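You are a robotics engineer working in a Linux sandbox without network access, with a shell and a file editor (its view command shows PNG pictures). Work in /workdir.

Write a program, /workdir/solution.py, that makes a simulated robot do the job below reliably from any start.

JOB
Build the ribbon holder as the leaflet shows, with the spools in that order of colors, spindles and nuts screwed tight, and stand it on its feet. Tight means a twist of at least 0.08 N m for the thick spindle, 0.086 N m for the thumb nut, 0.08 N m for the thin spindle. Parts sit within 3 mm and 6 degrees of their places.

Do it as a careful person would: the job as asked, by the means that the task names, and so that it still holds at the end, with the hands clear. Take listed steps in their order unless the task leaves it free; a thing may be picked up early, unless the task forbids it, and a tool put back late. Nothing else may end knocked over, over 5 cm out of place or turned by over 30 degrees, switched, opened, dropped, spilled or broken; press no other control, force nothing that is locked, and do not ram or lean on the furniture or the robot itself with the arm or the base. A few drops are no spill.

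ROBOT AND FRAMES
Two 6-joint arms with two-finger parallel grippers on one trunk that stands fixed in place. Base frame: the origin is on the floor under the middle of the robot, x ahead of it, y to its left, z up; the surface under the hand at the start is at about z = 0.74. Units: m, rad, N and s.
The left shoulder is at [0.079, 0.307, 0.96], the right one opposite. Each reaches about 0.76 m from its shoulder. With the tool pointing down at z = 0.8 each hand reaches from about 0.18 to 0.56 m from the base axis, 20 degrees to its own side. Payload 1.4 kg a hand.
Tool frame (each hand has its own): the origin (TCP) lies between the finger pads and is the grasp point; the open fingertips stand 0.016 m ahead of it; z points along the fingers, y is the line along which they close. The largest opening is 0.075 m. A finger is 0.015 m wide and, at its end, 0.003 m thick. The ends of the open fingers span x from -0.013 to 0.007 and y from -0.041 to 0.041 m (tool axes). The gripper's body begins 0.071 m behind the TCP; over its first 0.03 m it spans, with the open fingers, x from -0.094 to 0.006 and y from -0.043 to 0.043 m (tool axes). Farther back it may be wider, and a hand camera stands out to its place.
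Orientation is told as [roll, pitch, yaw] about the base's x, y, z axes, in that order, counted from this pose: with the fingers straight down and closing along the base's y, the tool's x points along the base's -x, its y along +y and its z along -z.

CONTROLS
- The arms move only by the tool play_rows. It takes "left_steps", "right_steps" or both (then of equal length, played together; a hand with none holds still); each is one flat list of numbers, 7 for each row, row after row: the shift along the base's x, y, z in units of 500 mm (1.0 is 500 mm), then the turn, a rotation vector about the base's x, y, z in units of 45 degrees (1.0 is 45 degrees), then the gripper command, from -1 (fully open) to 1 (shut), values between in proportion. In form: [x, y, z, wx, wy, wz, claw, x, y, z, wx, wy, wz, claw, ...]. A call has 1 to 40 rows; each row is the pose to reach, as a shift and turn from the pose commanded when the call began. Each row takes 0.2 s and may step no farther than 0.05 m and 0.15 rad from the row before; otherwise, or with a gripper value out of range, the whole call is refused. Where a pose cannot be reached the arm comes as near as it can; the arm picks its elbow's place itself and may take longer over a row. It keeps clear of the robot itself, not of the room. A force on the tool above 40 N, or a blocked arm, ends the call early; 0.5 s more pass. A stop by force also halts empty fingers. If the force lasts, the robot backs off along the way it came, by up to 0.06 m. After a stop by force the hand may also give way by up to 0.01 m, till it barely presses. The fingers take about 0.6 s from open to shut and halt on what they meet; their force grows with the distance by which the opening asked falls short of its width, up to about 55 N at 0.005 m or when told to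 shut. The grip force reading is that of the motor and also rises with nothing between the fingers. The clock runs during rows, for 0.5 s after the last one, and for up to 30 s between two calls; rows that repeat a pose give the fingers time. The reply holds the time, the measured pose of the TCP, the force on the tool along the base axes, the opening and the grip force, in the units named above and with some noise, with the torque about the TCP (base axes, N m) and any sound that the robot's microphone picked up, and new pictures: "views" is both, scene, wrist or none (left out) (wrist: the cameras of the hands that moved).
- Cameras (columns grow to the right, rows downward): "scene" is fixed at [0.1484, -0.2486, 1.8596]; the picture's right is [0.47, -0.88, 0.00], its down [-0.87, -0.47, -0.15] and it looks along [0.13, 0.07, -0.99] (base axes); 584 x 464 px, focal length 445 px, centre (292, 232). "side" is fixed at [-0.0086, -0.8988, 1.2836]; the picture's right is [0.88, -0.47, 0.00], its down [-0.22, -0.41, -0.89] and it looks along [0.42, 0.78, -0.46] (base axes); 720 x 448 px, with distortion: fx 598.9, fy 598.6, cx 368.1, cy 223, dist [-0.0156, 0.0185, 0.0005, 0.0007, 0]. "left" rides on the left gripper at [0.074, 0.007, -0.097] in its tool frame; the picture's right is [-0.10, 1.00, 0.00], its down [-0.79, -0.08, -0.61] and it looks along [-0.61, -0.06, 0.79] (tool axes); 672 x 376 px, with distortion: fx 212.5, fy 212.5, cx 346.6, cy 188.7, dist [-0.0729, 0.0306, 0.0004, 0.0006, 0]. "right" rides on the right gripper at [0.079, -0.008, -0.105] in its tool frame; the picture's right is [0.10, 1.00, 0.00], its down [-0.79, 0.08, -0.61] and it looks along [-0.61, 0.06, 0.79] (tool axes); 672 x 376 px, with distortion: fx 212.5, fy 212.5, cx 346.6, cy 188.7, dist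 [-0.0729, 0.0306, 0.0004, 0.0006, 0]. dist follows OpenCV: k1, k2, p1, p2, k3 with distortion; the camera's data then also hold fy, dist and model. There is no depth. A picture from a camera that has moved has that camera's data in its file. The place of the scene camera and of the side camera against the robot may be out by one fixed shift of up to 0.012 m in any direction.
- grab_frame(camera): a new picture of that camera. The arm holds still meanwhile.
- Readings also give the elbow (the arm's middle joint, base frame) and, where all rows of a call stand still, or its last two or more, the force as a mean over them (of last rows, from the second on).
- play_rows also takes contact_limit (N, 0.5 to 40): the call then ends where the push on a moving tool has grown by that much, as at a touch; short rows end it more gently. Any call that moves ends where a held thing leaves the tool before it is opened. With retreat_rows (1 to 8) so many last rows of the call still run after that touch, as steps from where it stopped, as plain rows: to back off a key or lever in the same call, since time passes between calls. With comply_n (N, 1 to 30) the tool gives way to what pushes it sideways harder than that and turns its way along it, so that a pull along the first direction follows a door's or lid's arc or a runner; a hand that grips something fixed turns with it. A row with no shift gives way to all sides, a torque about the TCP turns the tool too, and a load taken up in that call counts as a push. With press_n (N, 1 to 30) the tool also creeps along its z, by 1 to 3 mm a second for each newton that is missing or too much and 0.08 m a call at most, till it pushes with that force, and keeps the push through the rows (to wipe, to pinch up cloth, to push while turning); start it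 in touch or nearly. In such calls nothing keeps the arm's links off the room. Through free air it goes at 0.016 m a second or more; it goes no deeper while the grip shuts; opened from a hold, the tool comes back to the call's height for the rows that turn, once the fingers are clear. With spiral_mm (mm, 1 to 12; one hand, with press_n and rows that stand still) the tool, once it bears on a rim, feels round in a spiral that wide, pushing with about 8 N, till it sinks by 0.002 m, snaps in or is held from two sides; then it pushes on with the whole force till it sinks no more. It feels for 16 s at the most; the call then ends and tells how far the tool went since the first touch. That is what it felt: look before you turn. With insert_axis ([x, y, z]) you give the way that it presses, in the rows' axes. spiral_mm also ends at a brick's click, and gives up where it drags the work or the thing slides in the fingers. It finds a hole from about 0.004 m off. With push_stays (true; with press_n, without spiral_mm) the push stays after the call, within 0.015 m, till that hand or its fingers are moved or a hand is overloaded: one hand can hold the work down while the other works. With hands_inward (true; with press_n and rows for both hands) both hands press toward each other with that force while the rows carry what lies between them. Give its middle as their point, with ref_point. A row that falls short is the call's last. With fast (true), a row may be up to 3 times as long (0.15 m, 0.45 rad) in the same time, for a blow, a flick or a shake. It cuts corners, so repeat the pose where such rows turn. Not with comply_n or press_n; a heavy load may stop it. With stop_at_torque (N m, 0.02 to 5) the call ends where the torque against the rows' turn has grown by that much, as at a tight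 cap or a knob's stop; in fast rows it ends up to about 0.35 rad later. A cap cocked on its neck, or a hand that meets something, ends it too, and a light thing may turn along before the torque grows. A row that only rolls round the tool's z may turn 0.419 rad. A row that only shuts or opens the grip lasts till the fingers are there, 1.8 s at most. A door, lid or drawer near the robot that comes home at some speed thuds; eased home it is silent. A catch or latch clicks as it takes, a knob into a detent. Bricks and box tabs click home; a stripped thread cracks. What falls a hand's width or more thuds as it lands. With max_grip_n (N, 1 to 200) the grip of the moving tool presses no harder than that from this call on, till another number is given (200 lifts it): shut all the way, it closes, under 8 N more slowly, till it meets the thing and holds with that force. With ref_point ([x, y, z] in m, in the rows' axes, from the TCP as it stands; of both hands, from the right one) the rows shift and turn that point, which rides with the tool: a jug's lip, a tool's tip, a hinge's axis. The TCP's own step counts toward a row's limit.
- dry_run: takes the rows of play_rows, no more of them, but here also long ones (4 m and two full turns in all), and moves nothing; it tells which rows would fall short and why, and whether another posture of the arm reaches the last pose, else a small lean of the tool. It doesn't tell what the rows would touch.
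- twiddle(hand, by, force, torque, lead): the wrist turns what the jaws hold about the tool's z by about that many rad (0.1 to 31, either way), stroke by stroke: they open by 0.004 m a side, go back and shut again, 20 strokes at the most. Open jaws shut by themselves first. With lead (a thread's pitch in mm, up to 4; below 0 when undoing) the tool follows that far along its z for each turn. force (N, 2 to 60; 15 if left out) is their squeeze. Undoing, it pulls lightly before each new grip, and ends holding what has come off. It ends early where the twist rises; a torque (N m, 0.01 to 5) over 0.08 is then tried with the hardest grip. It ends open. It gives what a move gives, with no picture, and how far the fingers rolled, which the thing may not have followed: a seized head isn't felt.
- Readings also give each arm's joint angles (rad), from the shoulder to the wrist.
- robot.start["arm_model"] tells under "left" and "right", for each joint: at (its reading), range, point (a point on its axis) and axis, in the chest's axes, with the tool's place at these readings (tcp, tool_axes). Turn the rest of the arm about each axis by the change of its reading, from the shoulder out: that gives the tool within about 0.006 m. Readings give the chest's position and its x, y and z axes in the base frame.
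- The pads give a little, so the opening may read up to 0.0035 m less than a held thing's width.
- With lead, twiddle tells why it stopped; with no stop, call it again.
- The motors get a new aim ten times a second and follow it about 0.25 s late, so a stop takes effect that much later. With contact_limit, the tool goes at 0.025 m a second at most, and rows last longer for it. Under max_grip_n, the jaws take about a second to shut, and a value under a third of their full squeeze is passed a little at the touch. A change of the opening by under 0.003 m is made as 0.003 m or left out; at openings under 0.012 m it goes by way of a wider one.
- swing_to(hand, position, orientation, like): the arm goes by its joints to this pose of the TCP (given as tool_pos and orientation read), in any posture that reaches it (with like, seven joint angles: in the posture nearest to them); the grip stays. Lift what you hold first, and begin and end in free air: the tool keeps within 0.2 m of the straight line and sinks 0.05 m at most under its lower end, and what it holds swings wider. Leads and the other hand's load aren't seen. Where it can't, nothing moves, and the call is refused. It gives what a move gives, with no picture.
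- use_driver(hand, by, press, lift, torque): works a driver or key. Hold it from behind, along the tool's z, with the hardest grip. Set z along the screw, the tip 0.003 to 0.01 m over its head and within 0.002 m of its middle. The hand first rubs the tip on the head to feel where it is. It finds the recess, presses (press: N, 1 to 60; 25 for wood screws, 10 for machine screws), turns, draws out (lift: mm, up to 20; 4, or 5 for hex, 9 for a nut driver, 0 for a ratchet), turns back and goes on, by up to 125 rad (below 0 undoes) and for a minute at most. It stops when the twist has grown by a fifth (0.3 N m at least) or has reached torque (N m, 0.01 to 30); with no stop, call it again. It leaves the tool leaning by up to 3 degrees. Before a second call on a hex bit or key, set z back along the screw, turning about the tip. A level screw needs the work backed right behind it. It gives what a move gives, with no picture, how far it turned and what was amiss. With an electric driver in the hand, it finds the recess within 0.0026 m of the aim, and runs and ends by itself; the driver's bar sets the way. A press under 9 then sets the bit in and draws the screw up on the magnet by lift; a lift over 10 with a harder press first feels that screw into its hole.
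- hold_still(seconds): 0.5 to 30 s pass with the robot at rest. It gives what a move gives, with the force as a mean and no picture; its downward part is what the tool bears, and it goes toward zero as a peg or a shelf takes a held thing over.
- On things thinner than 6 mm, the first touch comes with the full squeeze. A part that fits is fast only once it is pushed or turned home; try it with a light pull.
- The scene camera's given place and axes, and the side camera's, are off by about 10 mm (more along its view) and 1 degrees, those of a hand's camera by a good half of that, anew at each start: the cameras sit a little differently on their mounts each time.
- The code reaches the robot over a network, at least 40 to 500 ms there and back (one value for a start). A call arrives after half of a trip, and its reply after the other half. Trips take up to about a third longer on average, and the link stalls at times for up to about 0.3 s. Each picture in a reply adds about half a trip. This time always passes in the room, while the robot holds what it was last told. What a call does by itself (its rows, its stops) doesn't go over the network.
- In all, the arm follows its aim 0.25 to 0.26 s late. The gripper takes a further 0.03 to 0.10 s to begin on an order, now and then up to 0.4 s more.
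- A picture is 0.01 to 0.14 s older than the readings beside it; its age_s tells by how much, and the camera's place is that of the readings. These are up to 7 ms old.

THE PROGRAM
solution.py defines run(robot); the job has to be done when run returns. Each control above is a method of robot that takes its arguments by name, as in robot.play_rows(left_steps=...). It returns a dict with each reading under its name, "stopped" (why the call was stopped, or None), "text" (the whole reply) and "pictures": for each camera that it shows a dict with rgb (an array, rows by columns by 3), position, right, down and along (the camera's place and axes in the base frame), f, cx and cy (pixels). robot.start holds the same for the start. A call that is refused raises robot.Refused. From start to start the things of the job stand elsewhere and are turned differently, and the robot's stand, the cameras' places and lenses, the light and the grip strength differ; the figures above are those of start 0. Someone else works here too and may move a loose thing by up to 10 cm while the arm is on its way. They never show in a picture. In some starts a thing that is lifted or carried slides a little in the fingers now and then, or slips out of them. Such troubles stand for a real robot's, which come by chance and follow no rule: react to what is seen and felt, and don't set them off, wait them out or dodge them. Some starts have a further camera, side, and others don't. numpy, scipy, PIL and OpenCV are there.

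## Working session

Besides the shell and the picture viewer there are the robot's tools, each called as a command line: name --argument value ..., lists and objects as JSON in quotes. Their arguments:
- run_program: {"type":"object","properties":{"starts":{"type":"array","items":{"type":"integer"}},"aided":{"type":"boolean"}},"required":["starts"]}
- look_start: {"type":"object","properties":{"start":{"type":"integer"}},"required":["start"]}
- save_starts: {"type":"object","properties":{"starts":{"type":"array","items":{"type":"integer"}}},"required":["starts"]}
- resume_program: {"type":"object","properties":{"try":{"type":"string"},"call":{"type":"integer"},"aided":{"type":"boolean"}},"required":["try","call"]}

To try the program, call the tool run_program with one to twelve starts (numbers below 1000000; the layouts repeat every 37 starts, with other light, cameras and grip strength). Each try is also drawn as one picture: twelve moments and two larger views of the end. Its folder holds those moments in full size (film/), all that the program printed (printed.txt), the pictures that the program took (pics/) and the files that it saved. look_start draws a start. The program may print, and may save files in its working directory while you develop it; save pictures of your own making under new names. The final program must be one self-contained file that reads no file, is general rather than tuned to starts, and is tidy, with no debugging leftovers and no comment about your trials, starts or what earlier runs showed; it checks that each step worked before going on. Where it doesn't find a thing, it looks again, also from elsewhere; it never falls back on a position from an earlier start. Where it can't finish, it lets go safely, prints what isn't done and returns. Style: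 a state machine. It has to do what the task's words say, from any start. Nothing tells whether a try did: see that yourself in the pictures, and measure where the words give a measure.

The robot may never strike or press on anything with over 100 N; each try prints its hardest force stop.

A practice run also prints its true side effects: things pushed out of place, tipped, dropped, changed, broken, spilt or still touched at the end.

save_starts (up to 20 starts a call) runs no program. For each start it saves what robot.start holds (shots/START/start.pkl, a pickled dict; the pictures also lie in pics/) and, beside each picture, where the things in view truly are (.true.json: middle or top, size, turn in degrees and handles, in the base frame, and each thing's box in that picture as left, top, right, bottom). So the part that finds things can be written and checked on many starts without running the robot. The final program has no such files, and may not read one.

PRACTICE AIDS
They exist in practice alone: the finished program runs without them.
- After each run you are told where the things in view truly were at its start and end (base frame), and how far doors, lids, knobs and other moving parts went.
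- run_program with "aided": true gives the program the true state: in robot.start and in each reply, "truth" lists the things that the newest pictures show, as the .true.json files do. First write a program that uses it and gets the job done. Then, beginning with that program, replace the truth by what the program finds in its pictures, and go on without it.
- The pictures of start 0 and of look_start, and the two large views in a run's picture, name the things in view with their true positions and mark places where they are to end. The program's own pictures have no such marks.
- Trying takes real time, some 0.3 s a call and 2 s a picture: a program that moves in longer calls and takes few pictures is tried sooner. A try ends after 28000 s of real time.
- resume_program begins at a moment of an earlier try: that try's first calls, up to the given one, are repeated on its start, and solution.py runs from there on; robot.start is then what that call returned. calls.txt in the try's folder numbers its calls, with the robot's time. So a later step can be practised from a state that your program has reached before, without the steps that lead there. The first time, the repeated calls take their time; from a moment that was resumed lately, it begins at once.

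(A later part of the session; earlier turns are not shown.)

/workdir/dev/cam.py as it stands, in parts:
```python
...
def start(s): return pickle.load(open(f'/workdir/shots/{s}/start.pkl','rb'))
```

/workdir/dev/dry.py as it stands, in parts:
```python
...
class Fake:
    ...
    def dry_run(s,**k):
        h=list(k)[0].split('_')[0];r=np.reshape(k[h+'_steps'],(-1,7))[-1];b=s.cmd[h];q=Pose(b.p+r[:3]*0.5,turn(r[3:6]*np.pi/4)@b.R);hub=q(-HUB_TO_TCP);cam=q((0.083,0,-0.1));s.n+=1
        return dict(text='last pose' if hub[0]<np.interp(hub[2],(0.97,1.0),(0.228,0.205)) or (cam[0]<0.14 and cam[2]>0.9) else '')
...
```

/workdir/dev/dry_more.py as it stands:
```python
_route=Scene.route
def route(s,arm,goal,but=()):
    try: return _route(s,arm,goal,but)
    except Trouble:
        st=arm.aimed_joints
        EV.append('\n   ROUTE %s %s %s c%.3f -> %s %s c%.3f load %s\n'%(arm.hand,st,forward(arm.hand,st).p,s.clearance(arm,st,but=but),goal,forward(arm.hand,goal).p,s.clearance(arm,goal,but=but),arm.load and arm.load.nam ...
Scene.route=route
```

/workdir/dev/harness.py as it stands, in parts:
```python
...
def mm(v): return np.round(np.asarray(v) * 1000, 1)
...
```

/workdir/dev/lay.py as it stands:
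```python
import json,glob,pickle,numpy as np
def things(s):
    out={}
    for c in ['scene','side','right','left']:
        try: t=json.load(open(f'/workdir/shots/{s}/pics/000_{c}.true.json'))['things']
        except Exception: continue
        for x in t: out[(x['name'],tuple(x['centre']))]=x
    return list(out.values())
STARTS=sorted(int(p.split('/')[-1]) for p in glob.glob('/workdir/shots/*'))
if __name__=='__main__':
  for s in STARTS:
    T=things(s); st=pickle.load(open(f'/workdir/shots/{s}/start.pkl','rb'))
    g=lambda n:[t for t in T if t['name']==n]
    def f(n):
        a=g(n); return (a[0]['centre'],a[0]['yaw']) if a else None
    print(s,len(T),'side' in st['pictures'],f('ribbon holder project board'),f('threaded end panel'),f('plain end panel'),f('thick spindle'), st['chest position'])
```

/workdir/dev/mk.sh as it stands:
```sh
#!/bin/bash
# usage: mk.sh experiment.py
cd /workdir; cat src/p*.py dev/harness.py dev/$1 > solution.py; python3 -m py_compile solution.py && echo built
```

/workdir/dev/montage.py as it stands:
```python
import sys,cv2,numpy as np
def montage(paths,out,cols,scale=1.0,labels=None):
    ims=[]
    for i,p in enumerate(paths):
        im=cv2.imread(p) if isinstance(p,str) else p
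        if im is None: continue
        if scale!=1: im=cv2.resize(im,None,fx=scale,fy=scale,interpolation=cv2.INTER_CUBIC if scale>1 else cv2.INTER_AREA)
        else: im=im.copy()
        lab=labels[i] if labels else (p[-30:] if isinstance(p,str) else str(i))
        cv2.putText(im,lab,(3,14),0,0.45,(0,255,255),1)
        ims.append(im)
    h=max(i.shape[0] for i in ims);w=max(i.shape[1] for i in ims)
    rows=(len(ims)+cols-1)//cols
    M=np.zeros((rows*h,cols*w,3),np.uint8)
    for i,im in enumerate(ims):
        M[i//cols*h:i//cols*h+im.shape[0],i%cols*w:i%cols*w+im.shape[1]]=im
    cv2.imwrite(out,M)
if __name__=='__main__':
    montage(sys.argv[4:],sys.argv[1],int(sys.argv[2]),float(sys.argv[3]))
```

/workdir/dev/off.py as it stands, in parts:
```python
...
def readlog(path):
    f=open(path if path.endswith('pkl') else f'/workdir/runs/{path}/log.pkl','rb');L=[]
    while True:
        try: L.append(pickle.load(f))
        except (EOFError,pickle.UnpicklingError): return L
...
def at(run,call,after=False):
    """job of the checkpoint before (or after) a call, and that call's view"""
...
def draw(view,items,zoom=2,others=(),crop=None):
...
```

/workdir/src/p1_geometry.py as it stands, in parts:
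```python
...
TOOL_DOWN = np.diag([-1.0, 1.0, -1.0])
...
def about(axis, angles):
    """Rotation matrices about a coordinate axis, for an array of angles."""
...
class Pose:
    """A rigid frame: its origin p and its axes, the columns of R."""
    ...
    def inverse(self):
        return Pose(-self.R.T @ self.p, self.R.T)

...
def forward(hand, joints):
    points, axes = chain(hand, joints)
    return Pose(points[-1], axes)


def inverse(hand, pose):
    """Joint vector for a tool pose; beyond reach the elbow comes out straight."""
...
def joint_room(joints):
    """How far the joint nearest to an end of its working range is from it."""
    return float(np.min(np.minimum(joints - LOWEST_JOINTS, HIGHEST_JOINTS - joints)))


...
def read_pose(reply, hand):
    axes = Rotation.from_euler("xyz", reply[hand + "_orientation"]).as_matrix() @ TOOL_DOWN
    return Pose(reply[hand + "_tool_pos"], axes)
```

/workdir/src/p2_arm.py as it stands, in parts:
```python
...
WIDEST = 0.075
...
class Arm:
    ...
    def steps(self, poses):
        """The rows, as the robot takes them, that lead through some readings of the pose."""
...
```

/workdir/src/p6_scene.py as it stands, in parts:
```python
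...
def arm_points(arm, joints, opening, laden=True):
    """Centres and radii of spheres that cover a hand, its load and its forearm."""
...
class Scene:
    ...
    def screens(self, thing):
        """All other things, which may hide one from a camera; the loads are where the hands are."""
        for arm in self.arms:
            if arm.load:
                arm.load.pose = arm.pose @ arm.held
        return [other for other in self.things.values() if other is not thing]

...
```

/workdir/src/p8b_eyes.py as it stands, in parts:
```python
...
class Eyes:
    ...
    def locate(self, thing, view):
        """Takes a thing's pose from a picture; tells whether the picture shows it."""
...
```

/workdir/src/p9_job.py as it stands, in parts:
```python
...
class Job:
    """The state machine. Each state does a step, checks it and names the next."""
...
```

```bash
cd /workdir; cat > dev/t.py <<'E'
from off import *
L=readlog('033_start44')
for i in (311,312): print(L[i][2]['text'][:700])
print(L[314][2]['text'][:700])
for run,i in (('033_start45',342),('033_start38',544)):
    L=readlog(run);k=L[i][1];r=L[i-1][2];print(np.reshape(k['right_steps'],(-1,7))[:3]*[500,500,500,45,45,45,1]);p=read_pose(r,'right');q=inverse('right',p);print(q,r['right_joint angles'],mm(forward('right',q).p-p.p))
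L=readlog('033_start55')
for i,h in ((670,'left'),(671,'left'),(672,'left'),(715,'left'),(716,'left'),(717,'left')):
    r=L[i][2];print(i,len(L[i][1].get('left_steps',[]))//7,r['time_s'],r[h+'_tool_pos'],r[h+'_gripper_width'],r[h+'_grasp_force'])
print(L[672][2]['text'][-400:])
E
python3 dev/t.py; grep -h "thud\|heard\|sound" runs/033*/notes.txt | cut -c1-150 | sed 's/.*SAYS//' | sort | uniq -c | sort -rn | head
```

```text
right hand would fall short: row 2 (row 2: the arm would meet the robot's body; short by 0.013 m and 0.07 rad; no clear posture reaches the last pose from here; it does with the tool turned by [-0.244, 0.087, 0.0] rad about the base axes)
right hand would fall short: row 2 (row 2: the arm would meet the robot's body; short by 0.015 m and 0.07 rad; no clear posture reaches the last pose from here; it does with the tool turned by [-0.209, 0.14, 0.0] rad about the base axes)
time_s: 780.6
left_tool_pos: [0.3269, 0.4464, 1.0644]
left_orientation: [0.007, -0.33, 0.501]
left_wrist_force: [0.0, 0.2, 1.0]
left_moment: [-0.01, -0.02, 0.01]
left_gripper_width: 0.075
left_grasp_force: 0.0
left_joint angles: [-0.497, 0.037, 0.0, 1.442, 1.333, 1.58, 0.003]
left_elbow: [0.086, 0.3139, 1.2239]
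right_tool_pos: [0.2632, 0.0631, 0.7708]
right_orientation: [0.007, 0.002, 3.077]
right_wrist_force: [0.1, 0.3, 0.4]
right_moment: [0.0, 0.0, -0.02]
right_gripper_width: 0.0676
right_grasp_force: 0.0
right_joint angles: [1.162, 0.726, 0.0, 1.703, 0.719, 1.574, -1.915]
right_elbow: [0.138, -0.1209, 1.1569]
right hand out of reach, approached as far as the arm can: row 8 (row 8: the arm
[[ -8.8912  14.6013  26.1081  -0.072   -4.0173  25.6411   1.    ]
 [-15.7779   6.7743   8.0414  -1.7721  -1.65    25.7078   1.    ]
 [-23.9542  -2.5095  -9.8501  -3.4712   0.7183  25.7636   1.    ]]
[ 0.782   0.9156  0.6165  1.5229 -0.0076 -0.617 ] [0.782, 0.915, 0.0, 0.618, 1.522, 1.562, -0.618] [-0.  0.  0.]
[[ 116.6982  104.3007 -135.6902   55.7881   38.5727   45.9856    0.2   ]
 [ 107.6316  106.8635 -146.6273   57.0367   47.1857   46.6696    0.2   ]
 [ 114.8928  106.4133 -136.4554   58.5452   40.6747   48.3786    0.2   ]]
[-0.6582  0.3031  1.6293  1.5214  0.0862 -0.8018] [-0.658, 0.302, 0.0, 1.63, 1.52, 1.658, -0.801] [-0.  0.  0.]
670 1 1712.2 [0.442, 0.3079, 0.7827] 0.0542 21.4
671 7 1714.5 [0.4434, 0.3081, 0.8134] 0.0542 21.0
672 12 1717.9 [0.464, 0.1559, 0.8246] 0.0172 0.0
715 1 1857.7 [0.5333, 0.0696, 0.7723] 0.0267 55.3
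716 7 1859.9 [0.5321, 0.0708, 0.7932] 0.0267 55.0
717 22 1862.5 [0.4923, 0.0612, 0.8] 0.0 40.6

right_grasp_force: 0.1
right_joint angles: [-0.489, 0.024, 0.0, 1.492, 1.299, 1.581, 0.019]
right_elbow: [0.0831, -0.312, 1.2241]
left joints allow a turn about the tool's z of: [3.491, -0.698]
chest position: [-0.0, 0.0001, 0.9601]
chest axes: [[1.0, 0.0, 0.0], [0.0, 1.0, 0.0], [0.0, 0.0, 1.0]]
stopped in row 6 (left hand): the held thing left the tool; the commanded pose is now the measured one
```

```bash
cd /workdir; cat > dev/t.py <<'E'
from off import *
import re
L=readlog('033_start45');am=L[0][2]['arm_model']['right'];print([j['range'] for j in am['joints']] if 'joints' in am else am)
ims=[]
for run,call in [('033_start45',763),('033_start45',768),('033_start40',0),('033_start59',948),('033_start55',729)]:
    if not call: continue
    job,v=at(run,call,True); 
    th=job.things['nut 2' if '45' in run else 'nut 1']
    job0,v=at(run,call);th=job0.things[th.name]
    if call!=768: job0.eyes.locate(th,v)
    else: job0.scene.screens(None)
    ims.append(draw(v,[(th,th.pose)],6,crop=320))
cv2.imwrite('/tmp/a.png',np.hstack(ims))
E
python3 dev/t.py; cat dev/dry.py | head -70; ls shots | head -50 | tr '\n' ' '
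```

```text
{'at': [0.54856, 0.27733, 0.0, 1.56661, 1.29905, 1.55823, 0.5332], 'range': [[-2.58309, 3.01942], [-1.53589, 2.05949], [0.0, 0.0], [0.03491, 3.05433], [-1.53589, 1.53589], [0.03491, 3.10669], [-2.05949, 2.05949]], 'point': [[0.06, -0.3, -0.0409], [0.0771, -0.2896, 0.0], [0.0771, -0.2896, 0.0], [0.1387, -0.2519, 0.2539], [0.3539, -0.1204, 0.2456], [0.3875, -0.0999, 0.1715], [0.3535, -0.1201, 0.1363]], 'axis': [[0.0, 0.0, 1.0], [-0.5214, 0.8533, 0.0], [0.0, 0.0, 0.0], [-0.5214, 0.8533, 0.0], [-0.5214, 0.8533, 0.0], [-0.8533, -0.5214, 0.0015], [-0.0078, 0.0099, -0.9999]], 'slides': [False, False, False, False, False, False, False], 'tcp': [0.3085, -0.1195, 0.0056], 'tool_axes': [[-0.9999, -0.0154, 0.0076], [-0.0153, 0.9998, 0.01], [-0.0078, 0.0099, -0.9999]]}
# kinematic dry run of the whole job on the true layouts
import os,sys; os.environ['OPENBLAS_NUM_THREADS']='1'
import glob,pickle,time,traceback
for f in sorted(glob.glob('/workdir/src/p*.py')): exec(compile(open(f).read(),f,'exec'))
import lay
np.set_printoptions(suppress=True, linewidth=200, precision=3)
class Fake:
    class Refused(Exception): pass
    def __init__(s):
        s.cmd={h:forward(h,RESTING+(0.5*np.sign(ROOT[h][1]),0,0,0,0,0)) for h in ROOT};s.w={h:0.075 for h in ROOT};s.t=0;s.n=0;s.want=0;s.pics=0;s.strokes=0;s.worst=9
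        s.start=s.reply();s.start['pictures']={}
        for h in ROOT:
            a=np.array([-0.61,0,0.79]);a/=np.linalg.norm(a);r=np.array([0,1.,0]);c=s.cmd[h]@Pose((0.083,-0.005,-0.1),np.column_stack([r,np.cross(a,r),a]))
            s.start['pictures'][h]=dict(position=c.p,right=c.R[:,0],down=c.R[:,1],along=c.R[:,2])
    def reply(s,stopped=None):
        r=dict(stopped=stopped,text='',time_s=s.t)
        for h,p in s.cmd.items(): r.update({h+'_tool_pos':p.p,h+'_orientation':Rotation.from_matrix(p.R@TOOL_DOWN.T).as_euler('xyz'),h+'_gripper_width':s.w[h],h+'_wrist_force':np.zeros(3),h+'_moment':np.zeros(3)})
        return r
    def dry_run(s,**k):
        h=list(k)[0].split('_')[0];r=np.reshape(k[h+'_steps'],(-1,7))[-1];b=s.cmd[h];q=Pose(b.p+r[:3]*0.5,turn(r[3:6]*np.pi/4)@b.R);hub=q(-HUB_TO_TCP);cam=q((0.083,0,-0.1));s.n+=1
        return dict(text='last pose' if hub[0]<np.interp(hub[2],(0.97,1.0),(0.228,0.205)) or (cam[0]<0.14 and cam[2]>0.9) else '')
    def play_rows(s,fast=False,**k):
        stopped=None
        for h in ROOT:
            if h+'_steps' in k:
                rows=np.reshape(k[h+'_steps'],(-1,7));b=p=s.cmd[h]
                if len(rows)>40: raise RuntimeError('too many rows %d'%len(rows))
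                if 'stop_at_torque' in k:
                    s.strokes+=1
                    if s.strokes>2: rows=rows[:3];stopped='the twist grew'
                for r in rows:
                    q=Pose(b.p+r[:3]*0.5,turn(r[3:6]*np.pi/4)@b.R);m=3 if fast else 1
                    d=np.linalg.norm(q.p-p.p),np.linalg.norm(turn_vector(q.R@p.R.T))
                    if d[0]>0.05*m or d[1]>0.15*m: raise RuntimeError('row too long %s'%(d,))
                    s.worst=min(s.worst,joint_room(inverse(h,q)));p=q
                s.cmd[h]=p;s.w[h]=s.want if r[6]>0.99 else (1-r[6])/2*0.075;s.t+=0.2*len(rows)+0.8
        s.n+=1;s.pics+='views' in k
        return s.reply(stopped)
Hands.feel_rim=lambda s,t,d:t
_g=Arm.grip
def grip(s,t,f): s.link.robot.want=t.width;_g(s,t,f)
Arm.grip=grip;Arm.look=lambda s:None
Eyes.locate=lambda s,t,v:True;Eyes.gauge=lambda *a:None;Eyes.height_over=lambda s,t,h,*a:s.find(h) or 0.0;Eyes.lift_of_holder=lambda *a:0.01;Eyes.watch=lambda s,a,v:a.pose@a.held;mm=lambda v:np.round(np.asarray(v)*1000);log=lambda *a:0;pstr=str
exec(open('/workdir/dev/dry_more.py').read())
EV=[]
def note(cls,name,fn):
    old=getattr(cls,name)
    def new(s,*a,**k): o=old(s,*a,**k);EV.append(fn(s,*a));return o
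    setattr(cls,name,new)
note(Hands,'put_aside',lambda s,a,*k:a.hand[0].upper())
note(Hands,'drag',lambda s,a,t,g,*k:'drag-%s(%.2f,%.2f)'%(t.name[:3],*g.p[:2]));note(Hands,'lead',lambda s,a,t,g,*k:a.hand[0]+'-lead(%.2f,%.2f,%d)'%(*g.p[:2],np.degrees(g.yaw)))
def one(st):
    T=lay.things(st);g=lambda n:[t for t in T if t['name']==n];b=(g('ribbon holder project board') or [dict(centre=np.array(g('threaded end panel')[0]['centre'])+0.015*heading(np.radians(g('threaded end panel')[0]['yaw']+90)),yaw=g('threaded end panel')[0]['yaw'])])[0];rob=Fake();job=Job(rob);rng=np.random.default_rng(st)
    for a in job.arms: a.errors=np.zeros((3,6));a.errors[0]=rng.normal(0,0.02,6)
    B=Pose((*b['centre'][:2],BOARD),about(2,np.radians(b['yaw']+90)));job.scene.board=make_board(B)
    th=[make_panel(HOLDER,B@Pose((-0.015,0,PANEL))),make_panel('plain panel',B@RACKED)]+[make_rod(n,B@Pose((RACK_X,y,RACK_TOP))) for n,y in RACK_Y.items()]
    def pose(t,h):
        c=np.array(t['centre']);loc=B.inverse()(c);k=np.argmin(BOARD_HALF-abs(loc[:2]));out=np.eye(3)[k]*np.sign(loc[k])
        R=turn(np.cross(UP,B.R@out)*np.radians(min(t.get('tilt',0),45)));return Pose(c+R[:,2]*h/2,R)
    for kind,size in(('broad ribbon spool',BROAD),('narrow ribbon spool',NARROW)):
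        names=[n for n in SPOOLS if SPOOLS[n][1] is size];rng.shuffle(names)
        th+=[make_spool(n,size,pose(t,size[4])) for n,t in zip(names,g(kind))]
    th+=[make_nut(n,pose(t,0.016)) for n,t in zip(NUTS,g('thumb nut'))]
    job.things.update({t.name:t for t in th});job.to_do=[n for n in ORDER if n in job.things];job.state='place_holder';EV.clear();t0=time.process_time();err=''
    try:
        while job.state not in('done',STOP):
            if job.state=='take_part': rob.strokes=0
            job.state=getattr(job,job.state)()
    except Exception as e:
        err='FAIL %s %s %r'%(job.state,job.to_do[:1],e)
0 1 10 11 12 13 14 15 16 17 19 2 20 21 22 23 24 25 26 27 28 29 3 30 31 32 33 34 35 36 4 5 55 6 7 8 9 
```

View /tmp/a.png

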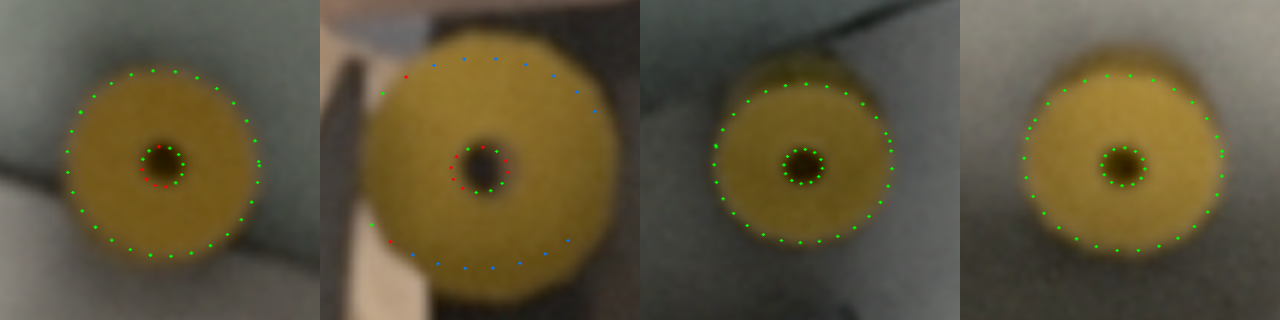

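```bash
cd /workdir; cat mk.sh; cat > dev/y4.py <<'E'
def experiment(robot):
    job = Job(robot); arm = job.right
    rng = np.random.default_rng(int(abs(robot.start['right_tool_pos'][0]) * 1e5)); out = []
    while len(out) < 450:
        lean = rng.uniform(-0.9, 0.9) * (rng.random() < 0.6)
        R = about(2, rng.uniform(-math.pi, math.pi)) @ about(1, lean) @ TOOL_DOWN
        pose = Pose((rng.uniform(0.12, 0.34), rng.uniform(-0.58, 0.25), rng.uniform(0.755, 0.95)), R)
        q = inverse('right', pose)
        if joint_room(q) < 0: continue
        pts, radii = arm_points(arm, q, WIDEST, False)
        near = (pts[:, 0] - radii).min()
        if not 0.06 < near < 0.21: continue
        halfway = forward('right', (0.5 * q[0], 0.5, 1.5, 1.14, 0, q[5] / 2))
        try: text = robot._r.dry_run(**arm.steps([halfway, pose]))['text']
        except robot.Refused as e: text = 'REFUSED ' + str(e)
        out.append((q, text))
    rows = [forward('right', (0.5, 0.5, 1.5, 1.14, 0, 0))] + [Pose((x, -0.05, 0.8), TOOL_DOWN) for x in (0.3, 0.2, 0.18, 0.3, 0.18, 0.3)]
    print(robot._r.dry_run(**arm.steps(rows))['text'][:300] if len(out) and robot.start['right_tool_pos'][0] > 0.34 else '')
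    _pk.dump(out, open('body.pkl', 'wb'))
E
./mk.sh y4.py
```

```text
cat: mk.sh: No such file or directory
bash: ./mk.sh: No such file or directory
```

run_program --starts '[0,1,2,3,4,5]' --aided true

```text
start 0: the program ran to its end; ended at 2632 s after 934 calls; force stops 0; side effects: none; picture: runs/034_start0/film.png
truly, at the start (base frame, m): threaded end panel middle [0.416, -0.16, 0.755], turned -91.0 degrees; broad ribbon spool middle [0.468, -0.015, 0.765], turned -87.0 degrees; broad ribbon spool middle [0.299, -0.114, 0.765], turned -2.0 degrees; broad ribbon spool middle [0.43, 0.249, 0.765], turned 138.0 degrees; narrow ribbon spool middle [0.546, -0.08, 0.759], turned 7.0 degrees; narrow ribbon spool middle [0.244, 0.266, 0.758], turned 164.0 degrees; narrow ribbon spool middle [0.492, 0.067, 0.759], turned 159.0 degrees; narrow ribbon spool middle [0.556, 0.148, 0.759], turned 87.0 degrees; narrow ribbon spool middle [0.404, 0.118, 0.759], turned -105.0 degrees; cross rail middle [0.3, -0.518, 0.815], turned -91.0 degrees; plain end panel middle [0.431, -0.46, 0.794], turned -91.0 degrees; thick spindle middle [0.302, -0.418, 0.822], turned -91.0 degrees; thumb nut middle [0.548, -0.222, 0.757], turned 29.0 degrees; thin spindle middle [0.301, -0.468, 0.822], turned -91.0 degrees; thumb nut middle [0.495, -0.415, 0.757], turned 100.0 degrees; ribbon holder project board middle [0.431, -0.16, 0.752], turned -91.0 degrees
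truly, at the end (base frame, m): threaded end panel middle [0.287, -0.225, 0.795], turned 93.0 degrees; broad ribbon spool middle [0.308, -0.185, 0.801], turned -88.0 degrees; broad ribbon spool middle [0.341, -0.183, 0.801], turned 92.0 degrees; broad ribbon spool middle [0.374, -0.182, 0.801], turned 92.0 degrees; narrow ribbon spool middle [0.305, -0.265, 0.802], turned 89.0 degrees; narrow ribbon spool middle [0.325, -0.263, 0.802], turned -87.0 degrees; narrow ribbon spool middle [0.345, -0.262, 0.802], turned -87.0 degrees; narrow ribbon spool middle [0.365, -0.262, 0.802], turned -88.0 degrees; narrow ribbon spool middle [0.386, -0.26, 0.802], turned 93.0 degrees; cross rail middle [0.345, -0.224, 0.764], turned 90.0 degrees; plain end panel middle [0.403, -0.22, 0.794], turned -87.0 degrees; thick spindle middle [0.35, -0.182, 0.802], turned -87.0 degrees; thumb nut middle [0.419, -0.259, 0.803], turned 86.0 degrees; thin spindle middle [0.354, -0.262, 0.803], turned 91.0 degrees; thumb nut middle [0.415, -0.179, 0.802], turned -89.0 degrees; ribbon holder project board middle [0.431, -0.16, 0.752], turned -91.0 degrees
lay_on: the plain panel didn't go into its place.
lay_on: the plain panel didn't go into its place.
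lay_on: the plain panel didn't go into its place.
lay_on: the plain panel didn't go into its place.
stand_up: the holder is not to be seen from the side.

start 1: the program ran to its end; ended at 3207 s after 1184 calls; force stops 0; side effects: none; picture: runs/034_start1/film.png
truly, at the start (base frame, m): threaded end panel middle [0.531, -0.114, 0.755], turned -90.0 degrees; broad ribbon spool middle [0.467, 0.049, 0.765], turned 80.0 degrees; broad ribbon spool middle [0.62, 0.205, 0.765], turned 12.0 degrees; broad ribbon spool middle [0.61, 0.048, 0.765], turned -25.0 degrees; narrow ribbon spool middle [0.358, -0.18, 0.759], turned 75.0 degrees; narrow ribbon spool middle [0.36, 0.094, 0.759], turned -147.0 degrees; narrow ribbon spool middle [0.515, 0.339, 0.756], turned 8.0 degrees; narrow ribbon spool middle [0.537, 0.256, 0.759], turned -99.0 degrees; narrow ribbon spool middle [0.348, 0.281, 0.757], turned -178.0 degrees; cross rail middle [0.422, -0.474, 0.815], turned -90.0 degrees; plain end panel middle [0.552, -0.414, 0.794], turned -90.0 degrees; thick spindle middle [0.422, -0.374, 0.822], turned -90.0 degrees; thumb nut middle [0.464, -0.306, 0.757], turned 132.0 degrees; thin spindle middle [0.422, -0.424, 0.822], turned -90.0 degrees; thumb nut middle [0.672, -0.141, 0.757], turned 46.0 degrees; ribbon holder project board middle [0.546, -0.114, 0.752], turned -90.0 degrees
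truly, at the end (base frame, m): threaded end panel middle [0.385, -0.265, 0.795], turned 93.0 degrees; broad ribbon spool middle [0.406, -0.223, 0.801], turned -87.0 degrees; broad ribbon spool middle [0.439, -0.222, 0.801], turned 95.0 degrees; broad ribbon spool middle [0.472, -0.22, 0.8], turned 95.0 degrees; narrow ribbon spool middle [0.404, -0.304, 0.802], turned -87.0 degrees; narrow ribbon spool middle [0.424, -0.303, 0.802], turned -89.0 degrees; narrow ribbon spool middle [0.444, -0.302, 0.802], turned 93.0 degrees; narrow ribbon spool middle [0.464, -0.3, 0.802], turned 92.0 degrees; narrow ribbon spool middle [0.484, -0.3, 0.801], turned -85.0 degrees; cross rail middle [0.443, -0.263, 0.764], turned 92.0 degrees; plain end panel middle [0.501, -0.259, 0.794], turned 93.0 degrees; thick spindle middle [0.448, -0.221, 0.802], turned -87.0 degrees; thumb nut middle [0.517, -0.298, 0.802], turned 92.0 degrees; thin spindle middle [0.452, -0.301, 0.803], turned 92.0 degrees; thumb nut middle [0.513, -0.218, 0.801], turned -85.0 degrees
lay_on: the plain panel didn't go into its place.
lay_on: the plain panel didn't go into its place.
lay_on: the plain panel didn't go into its place.
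lay_on: the plain panel didn't go into its place.
lay_on: the plain panel didn't go into its place.
lay_on: the plain panel didn't go into its place.
lay_on: the plain panel didn't go into its place.
lay_on: the plain panel didn't go into its place.
place_holder: the holder met something on its way: stopped in row 11 (right hand): the held thing left the tool; the commanded pose is now the measured one.
stand_up: the holder is not to be seen from the side.

start 2: the program ran to its end; ended at 2582 s after 900 calls; force stops 0; side effects: none; picture: runs/034_start2/film.png
truly, at the start (base frame, m): threaded end panel middle [0.485, 0.01, 0.755], turned -90.0 degrees; broad ribbon spool middle [0.563, 0.142, 0.765], turned 178.0 degrees; broad ribbon spool middle [0.31, 0.422, 0.765], turned 153.0 degrees; broad ribbon spool middle [0.441, 0.423, 0.765], turned -86.0 degrees; narrow ribbon spool middle [0.504, 0.222, 0.759], turned -145.0 degrees; narrow ribbon spool middle [0.534, 0.462, 0.756], turned 177.0 degrees; narrow ribbon spool middle [0.651, 0.234, 0.759], turned -97.0 degrees; narrow ribbon spool middle [0.41, 0.308, 0.759], turned 101.0 degrees; narrow ribbon spool middle [0.638, 0.1, 0.759], turned -169.0 degrees; cross rail middle [0.377, -0.351, 0.815], turned -90.0 degrees; plain end panel middle [0.507, -0.29, 0.794], turned -90.0 degrees; thick spindle middle [0.376, -0.251, 0.822], turned -90.0 degrees; thumb nut middle [0.447, -0.22, 0.757], turned -155.0 degrees; thin spindle middle [0.377, -0.301, 0.822], turned -90.0 degrees; thumb nut middle [0.345, 0.014, 0.757], turned 147.0 degrees; ribbon holder project board middle [0.5, 0.01, 0.752], turned -90.0 degrees
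truly, at the end (base frame, m): threaded end panel middle [0.338, -0.219, 0.794], turned 93.0 degrees; broad ribbon spool middle [0.359, -0.178, 0.801], turned 94.0 degrees; broad ribbon spool middle [0.392, -0.176, 0.8], turned -87.0 degrees; broad ribbon spool middle [0.425, -0.174, 0.8], turned 93.0 degrees; narrow ribbon spool middle [0.356, -0.257, 0.801], turned -89.0 degrees; narrow ribbon spool middle [0.376, -0.257, 0.801], turned -86.0 degrees; narrow ribbon spool middle [0.396, -0.256, 0.801], turned -86.0 degrees; narrow ribbon spool middle [0.416, -0.255, 0.801], turned 92.0 degrees; narrow ribbon spool middle [0.436, -0.254, 0.8], turned -112.0 degrees; cross rail middle [0.396, -0.217, 0.764], turned 92.0 degrees; plain end panel middle [0.454, -0.214, 0.794], turned -87.0 degrees; thick spindle middle [0.401, -0.176, 0.802], turned 92.0 degrees; thumb nut middle [0.466, -0.173, 0.801], turned -88.0 degrees; thin spindle middle [0.405, -0.256, 0.802], turned 92.0 degrees; thumb nut middle [0.47, -0.252, 0.801], turned 93.0 degrees
slip_on: the right arm was stopped: stopped in row 8 (right hand): the held thing left the tool; the commanded pose is now the measured one.
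check_part: the yellow is not at its place.
lay_on: the plain panel didn't go into its place.
lay_on: the plain panel didn't go into its place.

start 3: the program ran to its end; ended at 2357 s after 877 calls; force stops 0; side effects: none; picture: runs/034_start3/film.png
truly, at the start (base frame, m): threaded end panel middle [0.48, 0.088, 0.755], turned -91.0 degrees; broad ribbon spool middle [0.296, 0.289, 0.763], turned -30.0 degrees; broad ribbon spool middle [0.437, 0.229, 0.765], turned -107.0 degrees; broad ribbon spool middle [0.638, 0.235, 0.765], turned 128.0 degrees; narrow ribbon spool middle [0.318, 0.127, 0.759], turned 36.0 degrees; narrow ribbon spool middle [0.39, 0.51, 0.759], turned -117.0 degrees; narrow ribbon spool middle [0.63, 0.354, 0.759], turned -14.0 degrees; narrow ribbon spool middle [0.388, 0.312, 0.759], turned 97.0 degrees; narrow ribbon spool middle [0.543, 0.279, 0.759], turned -140.0 degrees; cross rail middle [0.365, -0.271, 0.815], turned -91.0 degrees; plain end panel middle [0.496, -0.212, 0.794], turned -91.0 degrees; thick spindle middle [0.366, -0.171, 0.822], turned -91.0 degrees; thumb nut middle [0.422, -0.228, 0.757], turned -26.0 degrees; thin spindle middle [0.366, -0.221, 0.822], turned -91.0 degrees; thumb nut middle [0.291, -0.237, 0.751], turned 126.0 degrees; ribbon holder project board middle [0.495, 0.088, 0.752], turned -91.0 degrees
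truly, at the end (base frame, m): threaded end panel middle [0.454, -0.089, 0.794], turned -103.0 degrees; broad ribbon spool middle [0.424, -0.122, 0.801], turned 77.0 degrees; broad ribbon spool middle [0.392, -0.115, 0.801], turned -103.0 degrees; broad ribbon spool middle [0.359, -0.108, 0.8], turned 76.0 degrees; narrow ribbon spool middle [0.448, -0.046, 0.801], turned -103.0 degrees; narrow ribbon spool middle [0.428, -0.042, 0.801], turned -103.0 degrees; narrow ribbon spool middle [0.409, -0.037, 0.8], turned 78.0 degrees; narrow ribbon spool middle [0.389, -0.033, 0.8], turned -102.0 degrees; narrow ribbon spool middle [0.37, -0.028, 0.8], turned -103.0 degrees; cross rail middle [0.398, -0.076, 0.763], turned 77.0 degrees; plain end panel middle [0.341, -0.063, 0.794], turned 77.0 degrees; thick spindle middle [0.382, -0.114, 0.802], turned -102.0 degrees; thumb nut middle [0.336, -0.021, 0.801], turned -103.0 degrees; thin spindle middle [0.4, -0.036, 0.802], turned -101.0 degrees; thumb nut middle [0.319, -0.099, 0.802], turned 78.0 degrees
take_part: the right hand can't get at the nut 2.
stand_up: play_rows was refused: row 7 steps farther than a row can; nothing moved.
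stand_up: play_rows was refused: row 9 steps farther than a row can; nothing moved.
stand_up: the holder is not to be seen from the side.
stand_up: the holder is not to be seen from the side.

start 4: the program ran to its end; ended at 2238 s after 905 calls; force stops 0; side effects: none; picture: runs/034_start4/film.png
truly, at the start (base frame, m): threaded end panel middle [0.408, 0.036, 0.755], turned -86.0 degrees; broad ribbon spool middle [0.569, 0.16, 0.765], turned 149.0 degrees; broad ribbon spool middle [0.259, 0.433, 0.765], turned -126.0 degrees; broad ribbon spool middle [0.361, 0.38, 0.765], turned -107.0 degrees; narrow ribbon spool middle [0.262, -0.086, 0.759], turned 131.0 degrees; narrow ribbon spool middle [0.508, 0.391, 0.759], turned -20.0 degrees; narrow ribbon spool middle [0.544, 0.275, 0.759], turned -93.0 degrees; narrow ribbon spool middle [0.443, 0.233, 0.759], turned 141.0 degrees; narrow ribbon spool middle [0.313, 0.015, 0.759], turned 104.0 degrees; cross rail middle [0.323, -0.331, 0.815], turned -86.0 degrees; plain end panel middle [0.448, -0.262, 0.794], turned -86.0 degrees; thick spindle middle [0.316, -0.231, 0.822], turned -86.0 degrees; thumb nut middle [0.294, 0.103, 0.757], turned -17.0 degrees; thin spindle middle [0.319, -0.281, 0.822], turned -86.0 degrees; thumb nut middle [0.235, -0.16, 0.751], turned 103.0 degrees; ribbon holder project board middle [0.423, 0.037, 0.752], turned -86.0 degrees
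truly, at the end (base frame, m): threaded end panel middle [0.295, -0.101, 0.795], turned 107.0 degrees; broad ribbon spool middle [0.305, -0.056, 0.801], turned 106.0 degrees; broad ribbon spool middle [0.337, -0.047, 0.8], turned 108.0 degrees; broad ribbon spool middle [0.369, -0.037, 0.8], turned 107.0 degrees; narrow ribbon spool middle [0.322, -0.135, 0.802], turned -74.0 degrees; narrow ribbon spool middle [0.342, -0.129, 0.801], turned -72.0 degrees; narrow ribbon spool middle [0.361, -0.123, 0.801], turned 105.0 degrees; narrow ribbon spool middle [0.38, -0.118, 0.801], turned 107.0 degrees; narrow ribbon spool middle [0.4, -0.112, 0.801], turned 107.0 degrees; cross rail middle [0.35, -0.086, 0.764], turned 106.0 degrees; plain end panel middle [0.406, -0.069, 0.794], turned -73.0 degrees; thick spindle middle [0.346, -0.044, 0.802], turned -74.0 degrees; thumb nut middle [0.431, -0.102, 0.802], turned -73.0 degrees; thin spindle middle [0.369, -0.121, 0.802], turned 106.0 degrees; thumb nut middle [0.408, -0.026, 0.801], turned 104.0 degrees
place_holder: the fingers missed the pink.
try_thread: the thread of the thick didn't take.
take_part: the right hand can't get at the nut 2.

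start 5: the program ran to its end; ended at 3353 s after 1189 calls; force stops 0; side effects: none; picture: runs/034_start5/film.png
truly, at the start (base frame, m): threaded end panel middle [0.424, 0.036, 0.755], turned -91.0 degrees; broad ribbon spool middle [0.582, 0.318, 0.765], turned 103.0 degrees; broad ribbon spool middle [0.598, 0.232, 0.765], turned 59.0 degrees; broad ribbon spool middle [0.409, 0.399, 0.765], turned -106.0 degrees; narrow ribbon spool middle [0.49, 0.195, 0.759], turned -41.0 degrees; narrow ribbon spool middle [0.249, 0.169, 0.758], turned -113.0 degrees; narrow ribbon spool middle [0.374, 0.277, 0.759], turned -170.0 degrees; narrow ribbon spool middle [0.298, 0.28, 0.759], turned 15.0 degrees; narrow ribbon spool middle [0.331, 0.099, 0.759], turned 145.0 degrees; cross rail middle [0.305, -0.321, 0.815], turned -91.0 degrees; plain end panel middle [0.437, -0.265, 0.794], turned -91.0 degrees; thick spindle middle [0.308, -0.222, 0.822], turned -91.0 degrees; thumb nut middle [0.574, 0.031, 0.757], turned -55.0 degrees; thin spindle middle [0.307, -0.271, 0.822], turned -91.0 degrees; thumb nut middle [0.505, -0.043, 0.757], turned 126.0 degrees; ribbon holder project board middle [0.439, 0.035, 0.752], turned -91.0 degrees
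truly, at the end (base frame, m): threaded end panel middle [0.323, -0.033, 0.755], turned 171.0 degrees; broad ribbon spool middle [0.282, -0.034, 0.777], turned -55.0 degrees; broad ribbon spool middle [0.282, -0.034, 0.81], turned 140.0 degrees; broad ribbon spool middle [0.282, -0.035, 0.843], turned -54.0 degrees; narrow ribbon spool middle [0.362, -0.047, 0.771], turned 10.0 degrees; narrow ribbon spool middle [0.362, -0.048, 0.791], turned 70.0 degrees; narrow ribbon spool middle [0.361, -0.047, 0.811], turned 91.0 degrees; narrow ribbon spool middle [0.361, -0.048, 0.831], turned -84.0 degrees; narrow ribbon spool middle [0.361, -0.048, 0.851], turned 35.0 degrees; cross rail middle [0.328, -0.003, 0.813], turned -130.0 degrees; plain end panel middle [0.323, -0.032, 0.871], turned 170.0 degrees; thick spindle middle [0.282, -0.034, 0.82], turned -170.0 degrees; thumb nut middle [0.361, -0.047, 0.885], turned 32.0 degrees; thin spindle middle [0.361, -0.047, 0.82], turned -129.0 degrees; thumb nut middle [0.301, -0.032, 0.891], turned -16.0 degrees
tighten: the fingers missed the nut 2.
check_part: the nut 2 is not at its place.
take_part: the nut 2 is not to be seen.
take_part: the nut 2 is not to be seen.
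take_part: the nut 2 is not to be seen.
take_part: the nut 2 is not to be seen.
take_part: the nut 2 is not to be seen.
take_part: the nut 2 is not to be seen.
take_part: the nut 2 is not to be seen.
take_part: the nut 2 is not to be seen.
take_part: the nut 2 is not to be seen.
Not mounted: nut 2.
The holder has not been stood on its feet.
```

```bash
cd /workdir; cat dev/mk.sh; cd dev && ./mk.sh y4.py; tail -5 ../solution.py | cut -c1-100; grep -c "body.pkl" ../solution.py
```

```text
#!/bin/bash
# usage: mk.sh experiment.py
cd /workdir; cat src/p*.py dev/harness.py dev/$1 > solution.py; python3 -m py_compile solution.py && echo built
built
        except robot.Refused as e: text = 'REFUSED ' + str(e)
        out.append((q, text))
    rows = [forward('right', (0.5, 0.5, 1.5, 1.14, 0, 0))] + [Pose((x, -0.05, 0.8), TOOL_DOWN) for x
    print(robot._r.dry_run(**arm.steps(rows))['text'][:300] if len(out) and robot.start['right_tool_
    _pk.dump(out, open('body.pkl', 'wb'))
1
```

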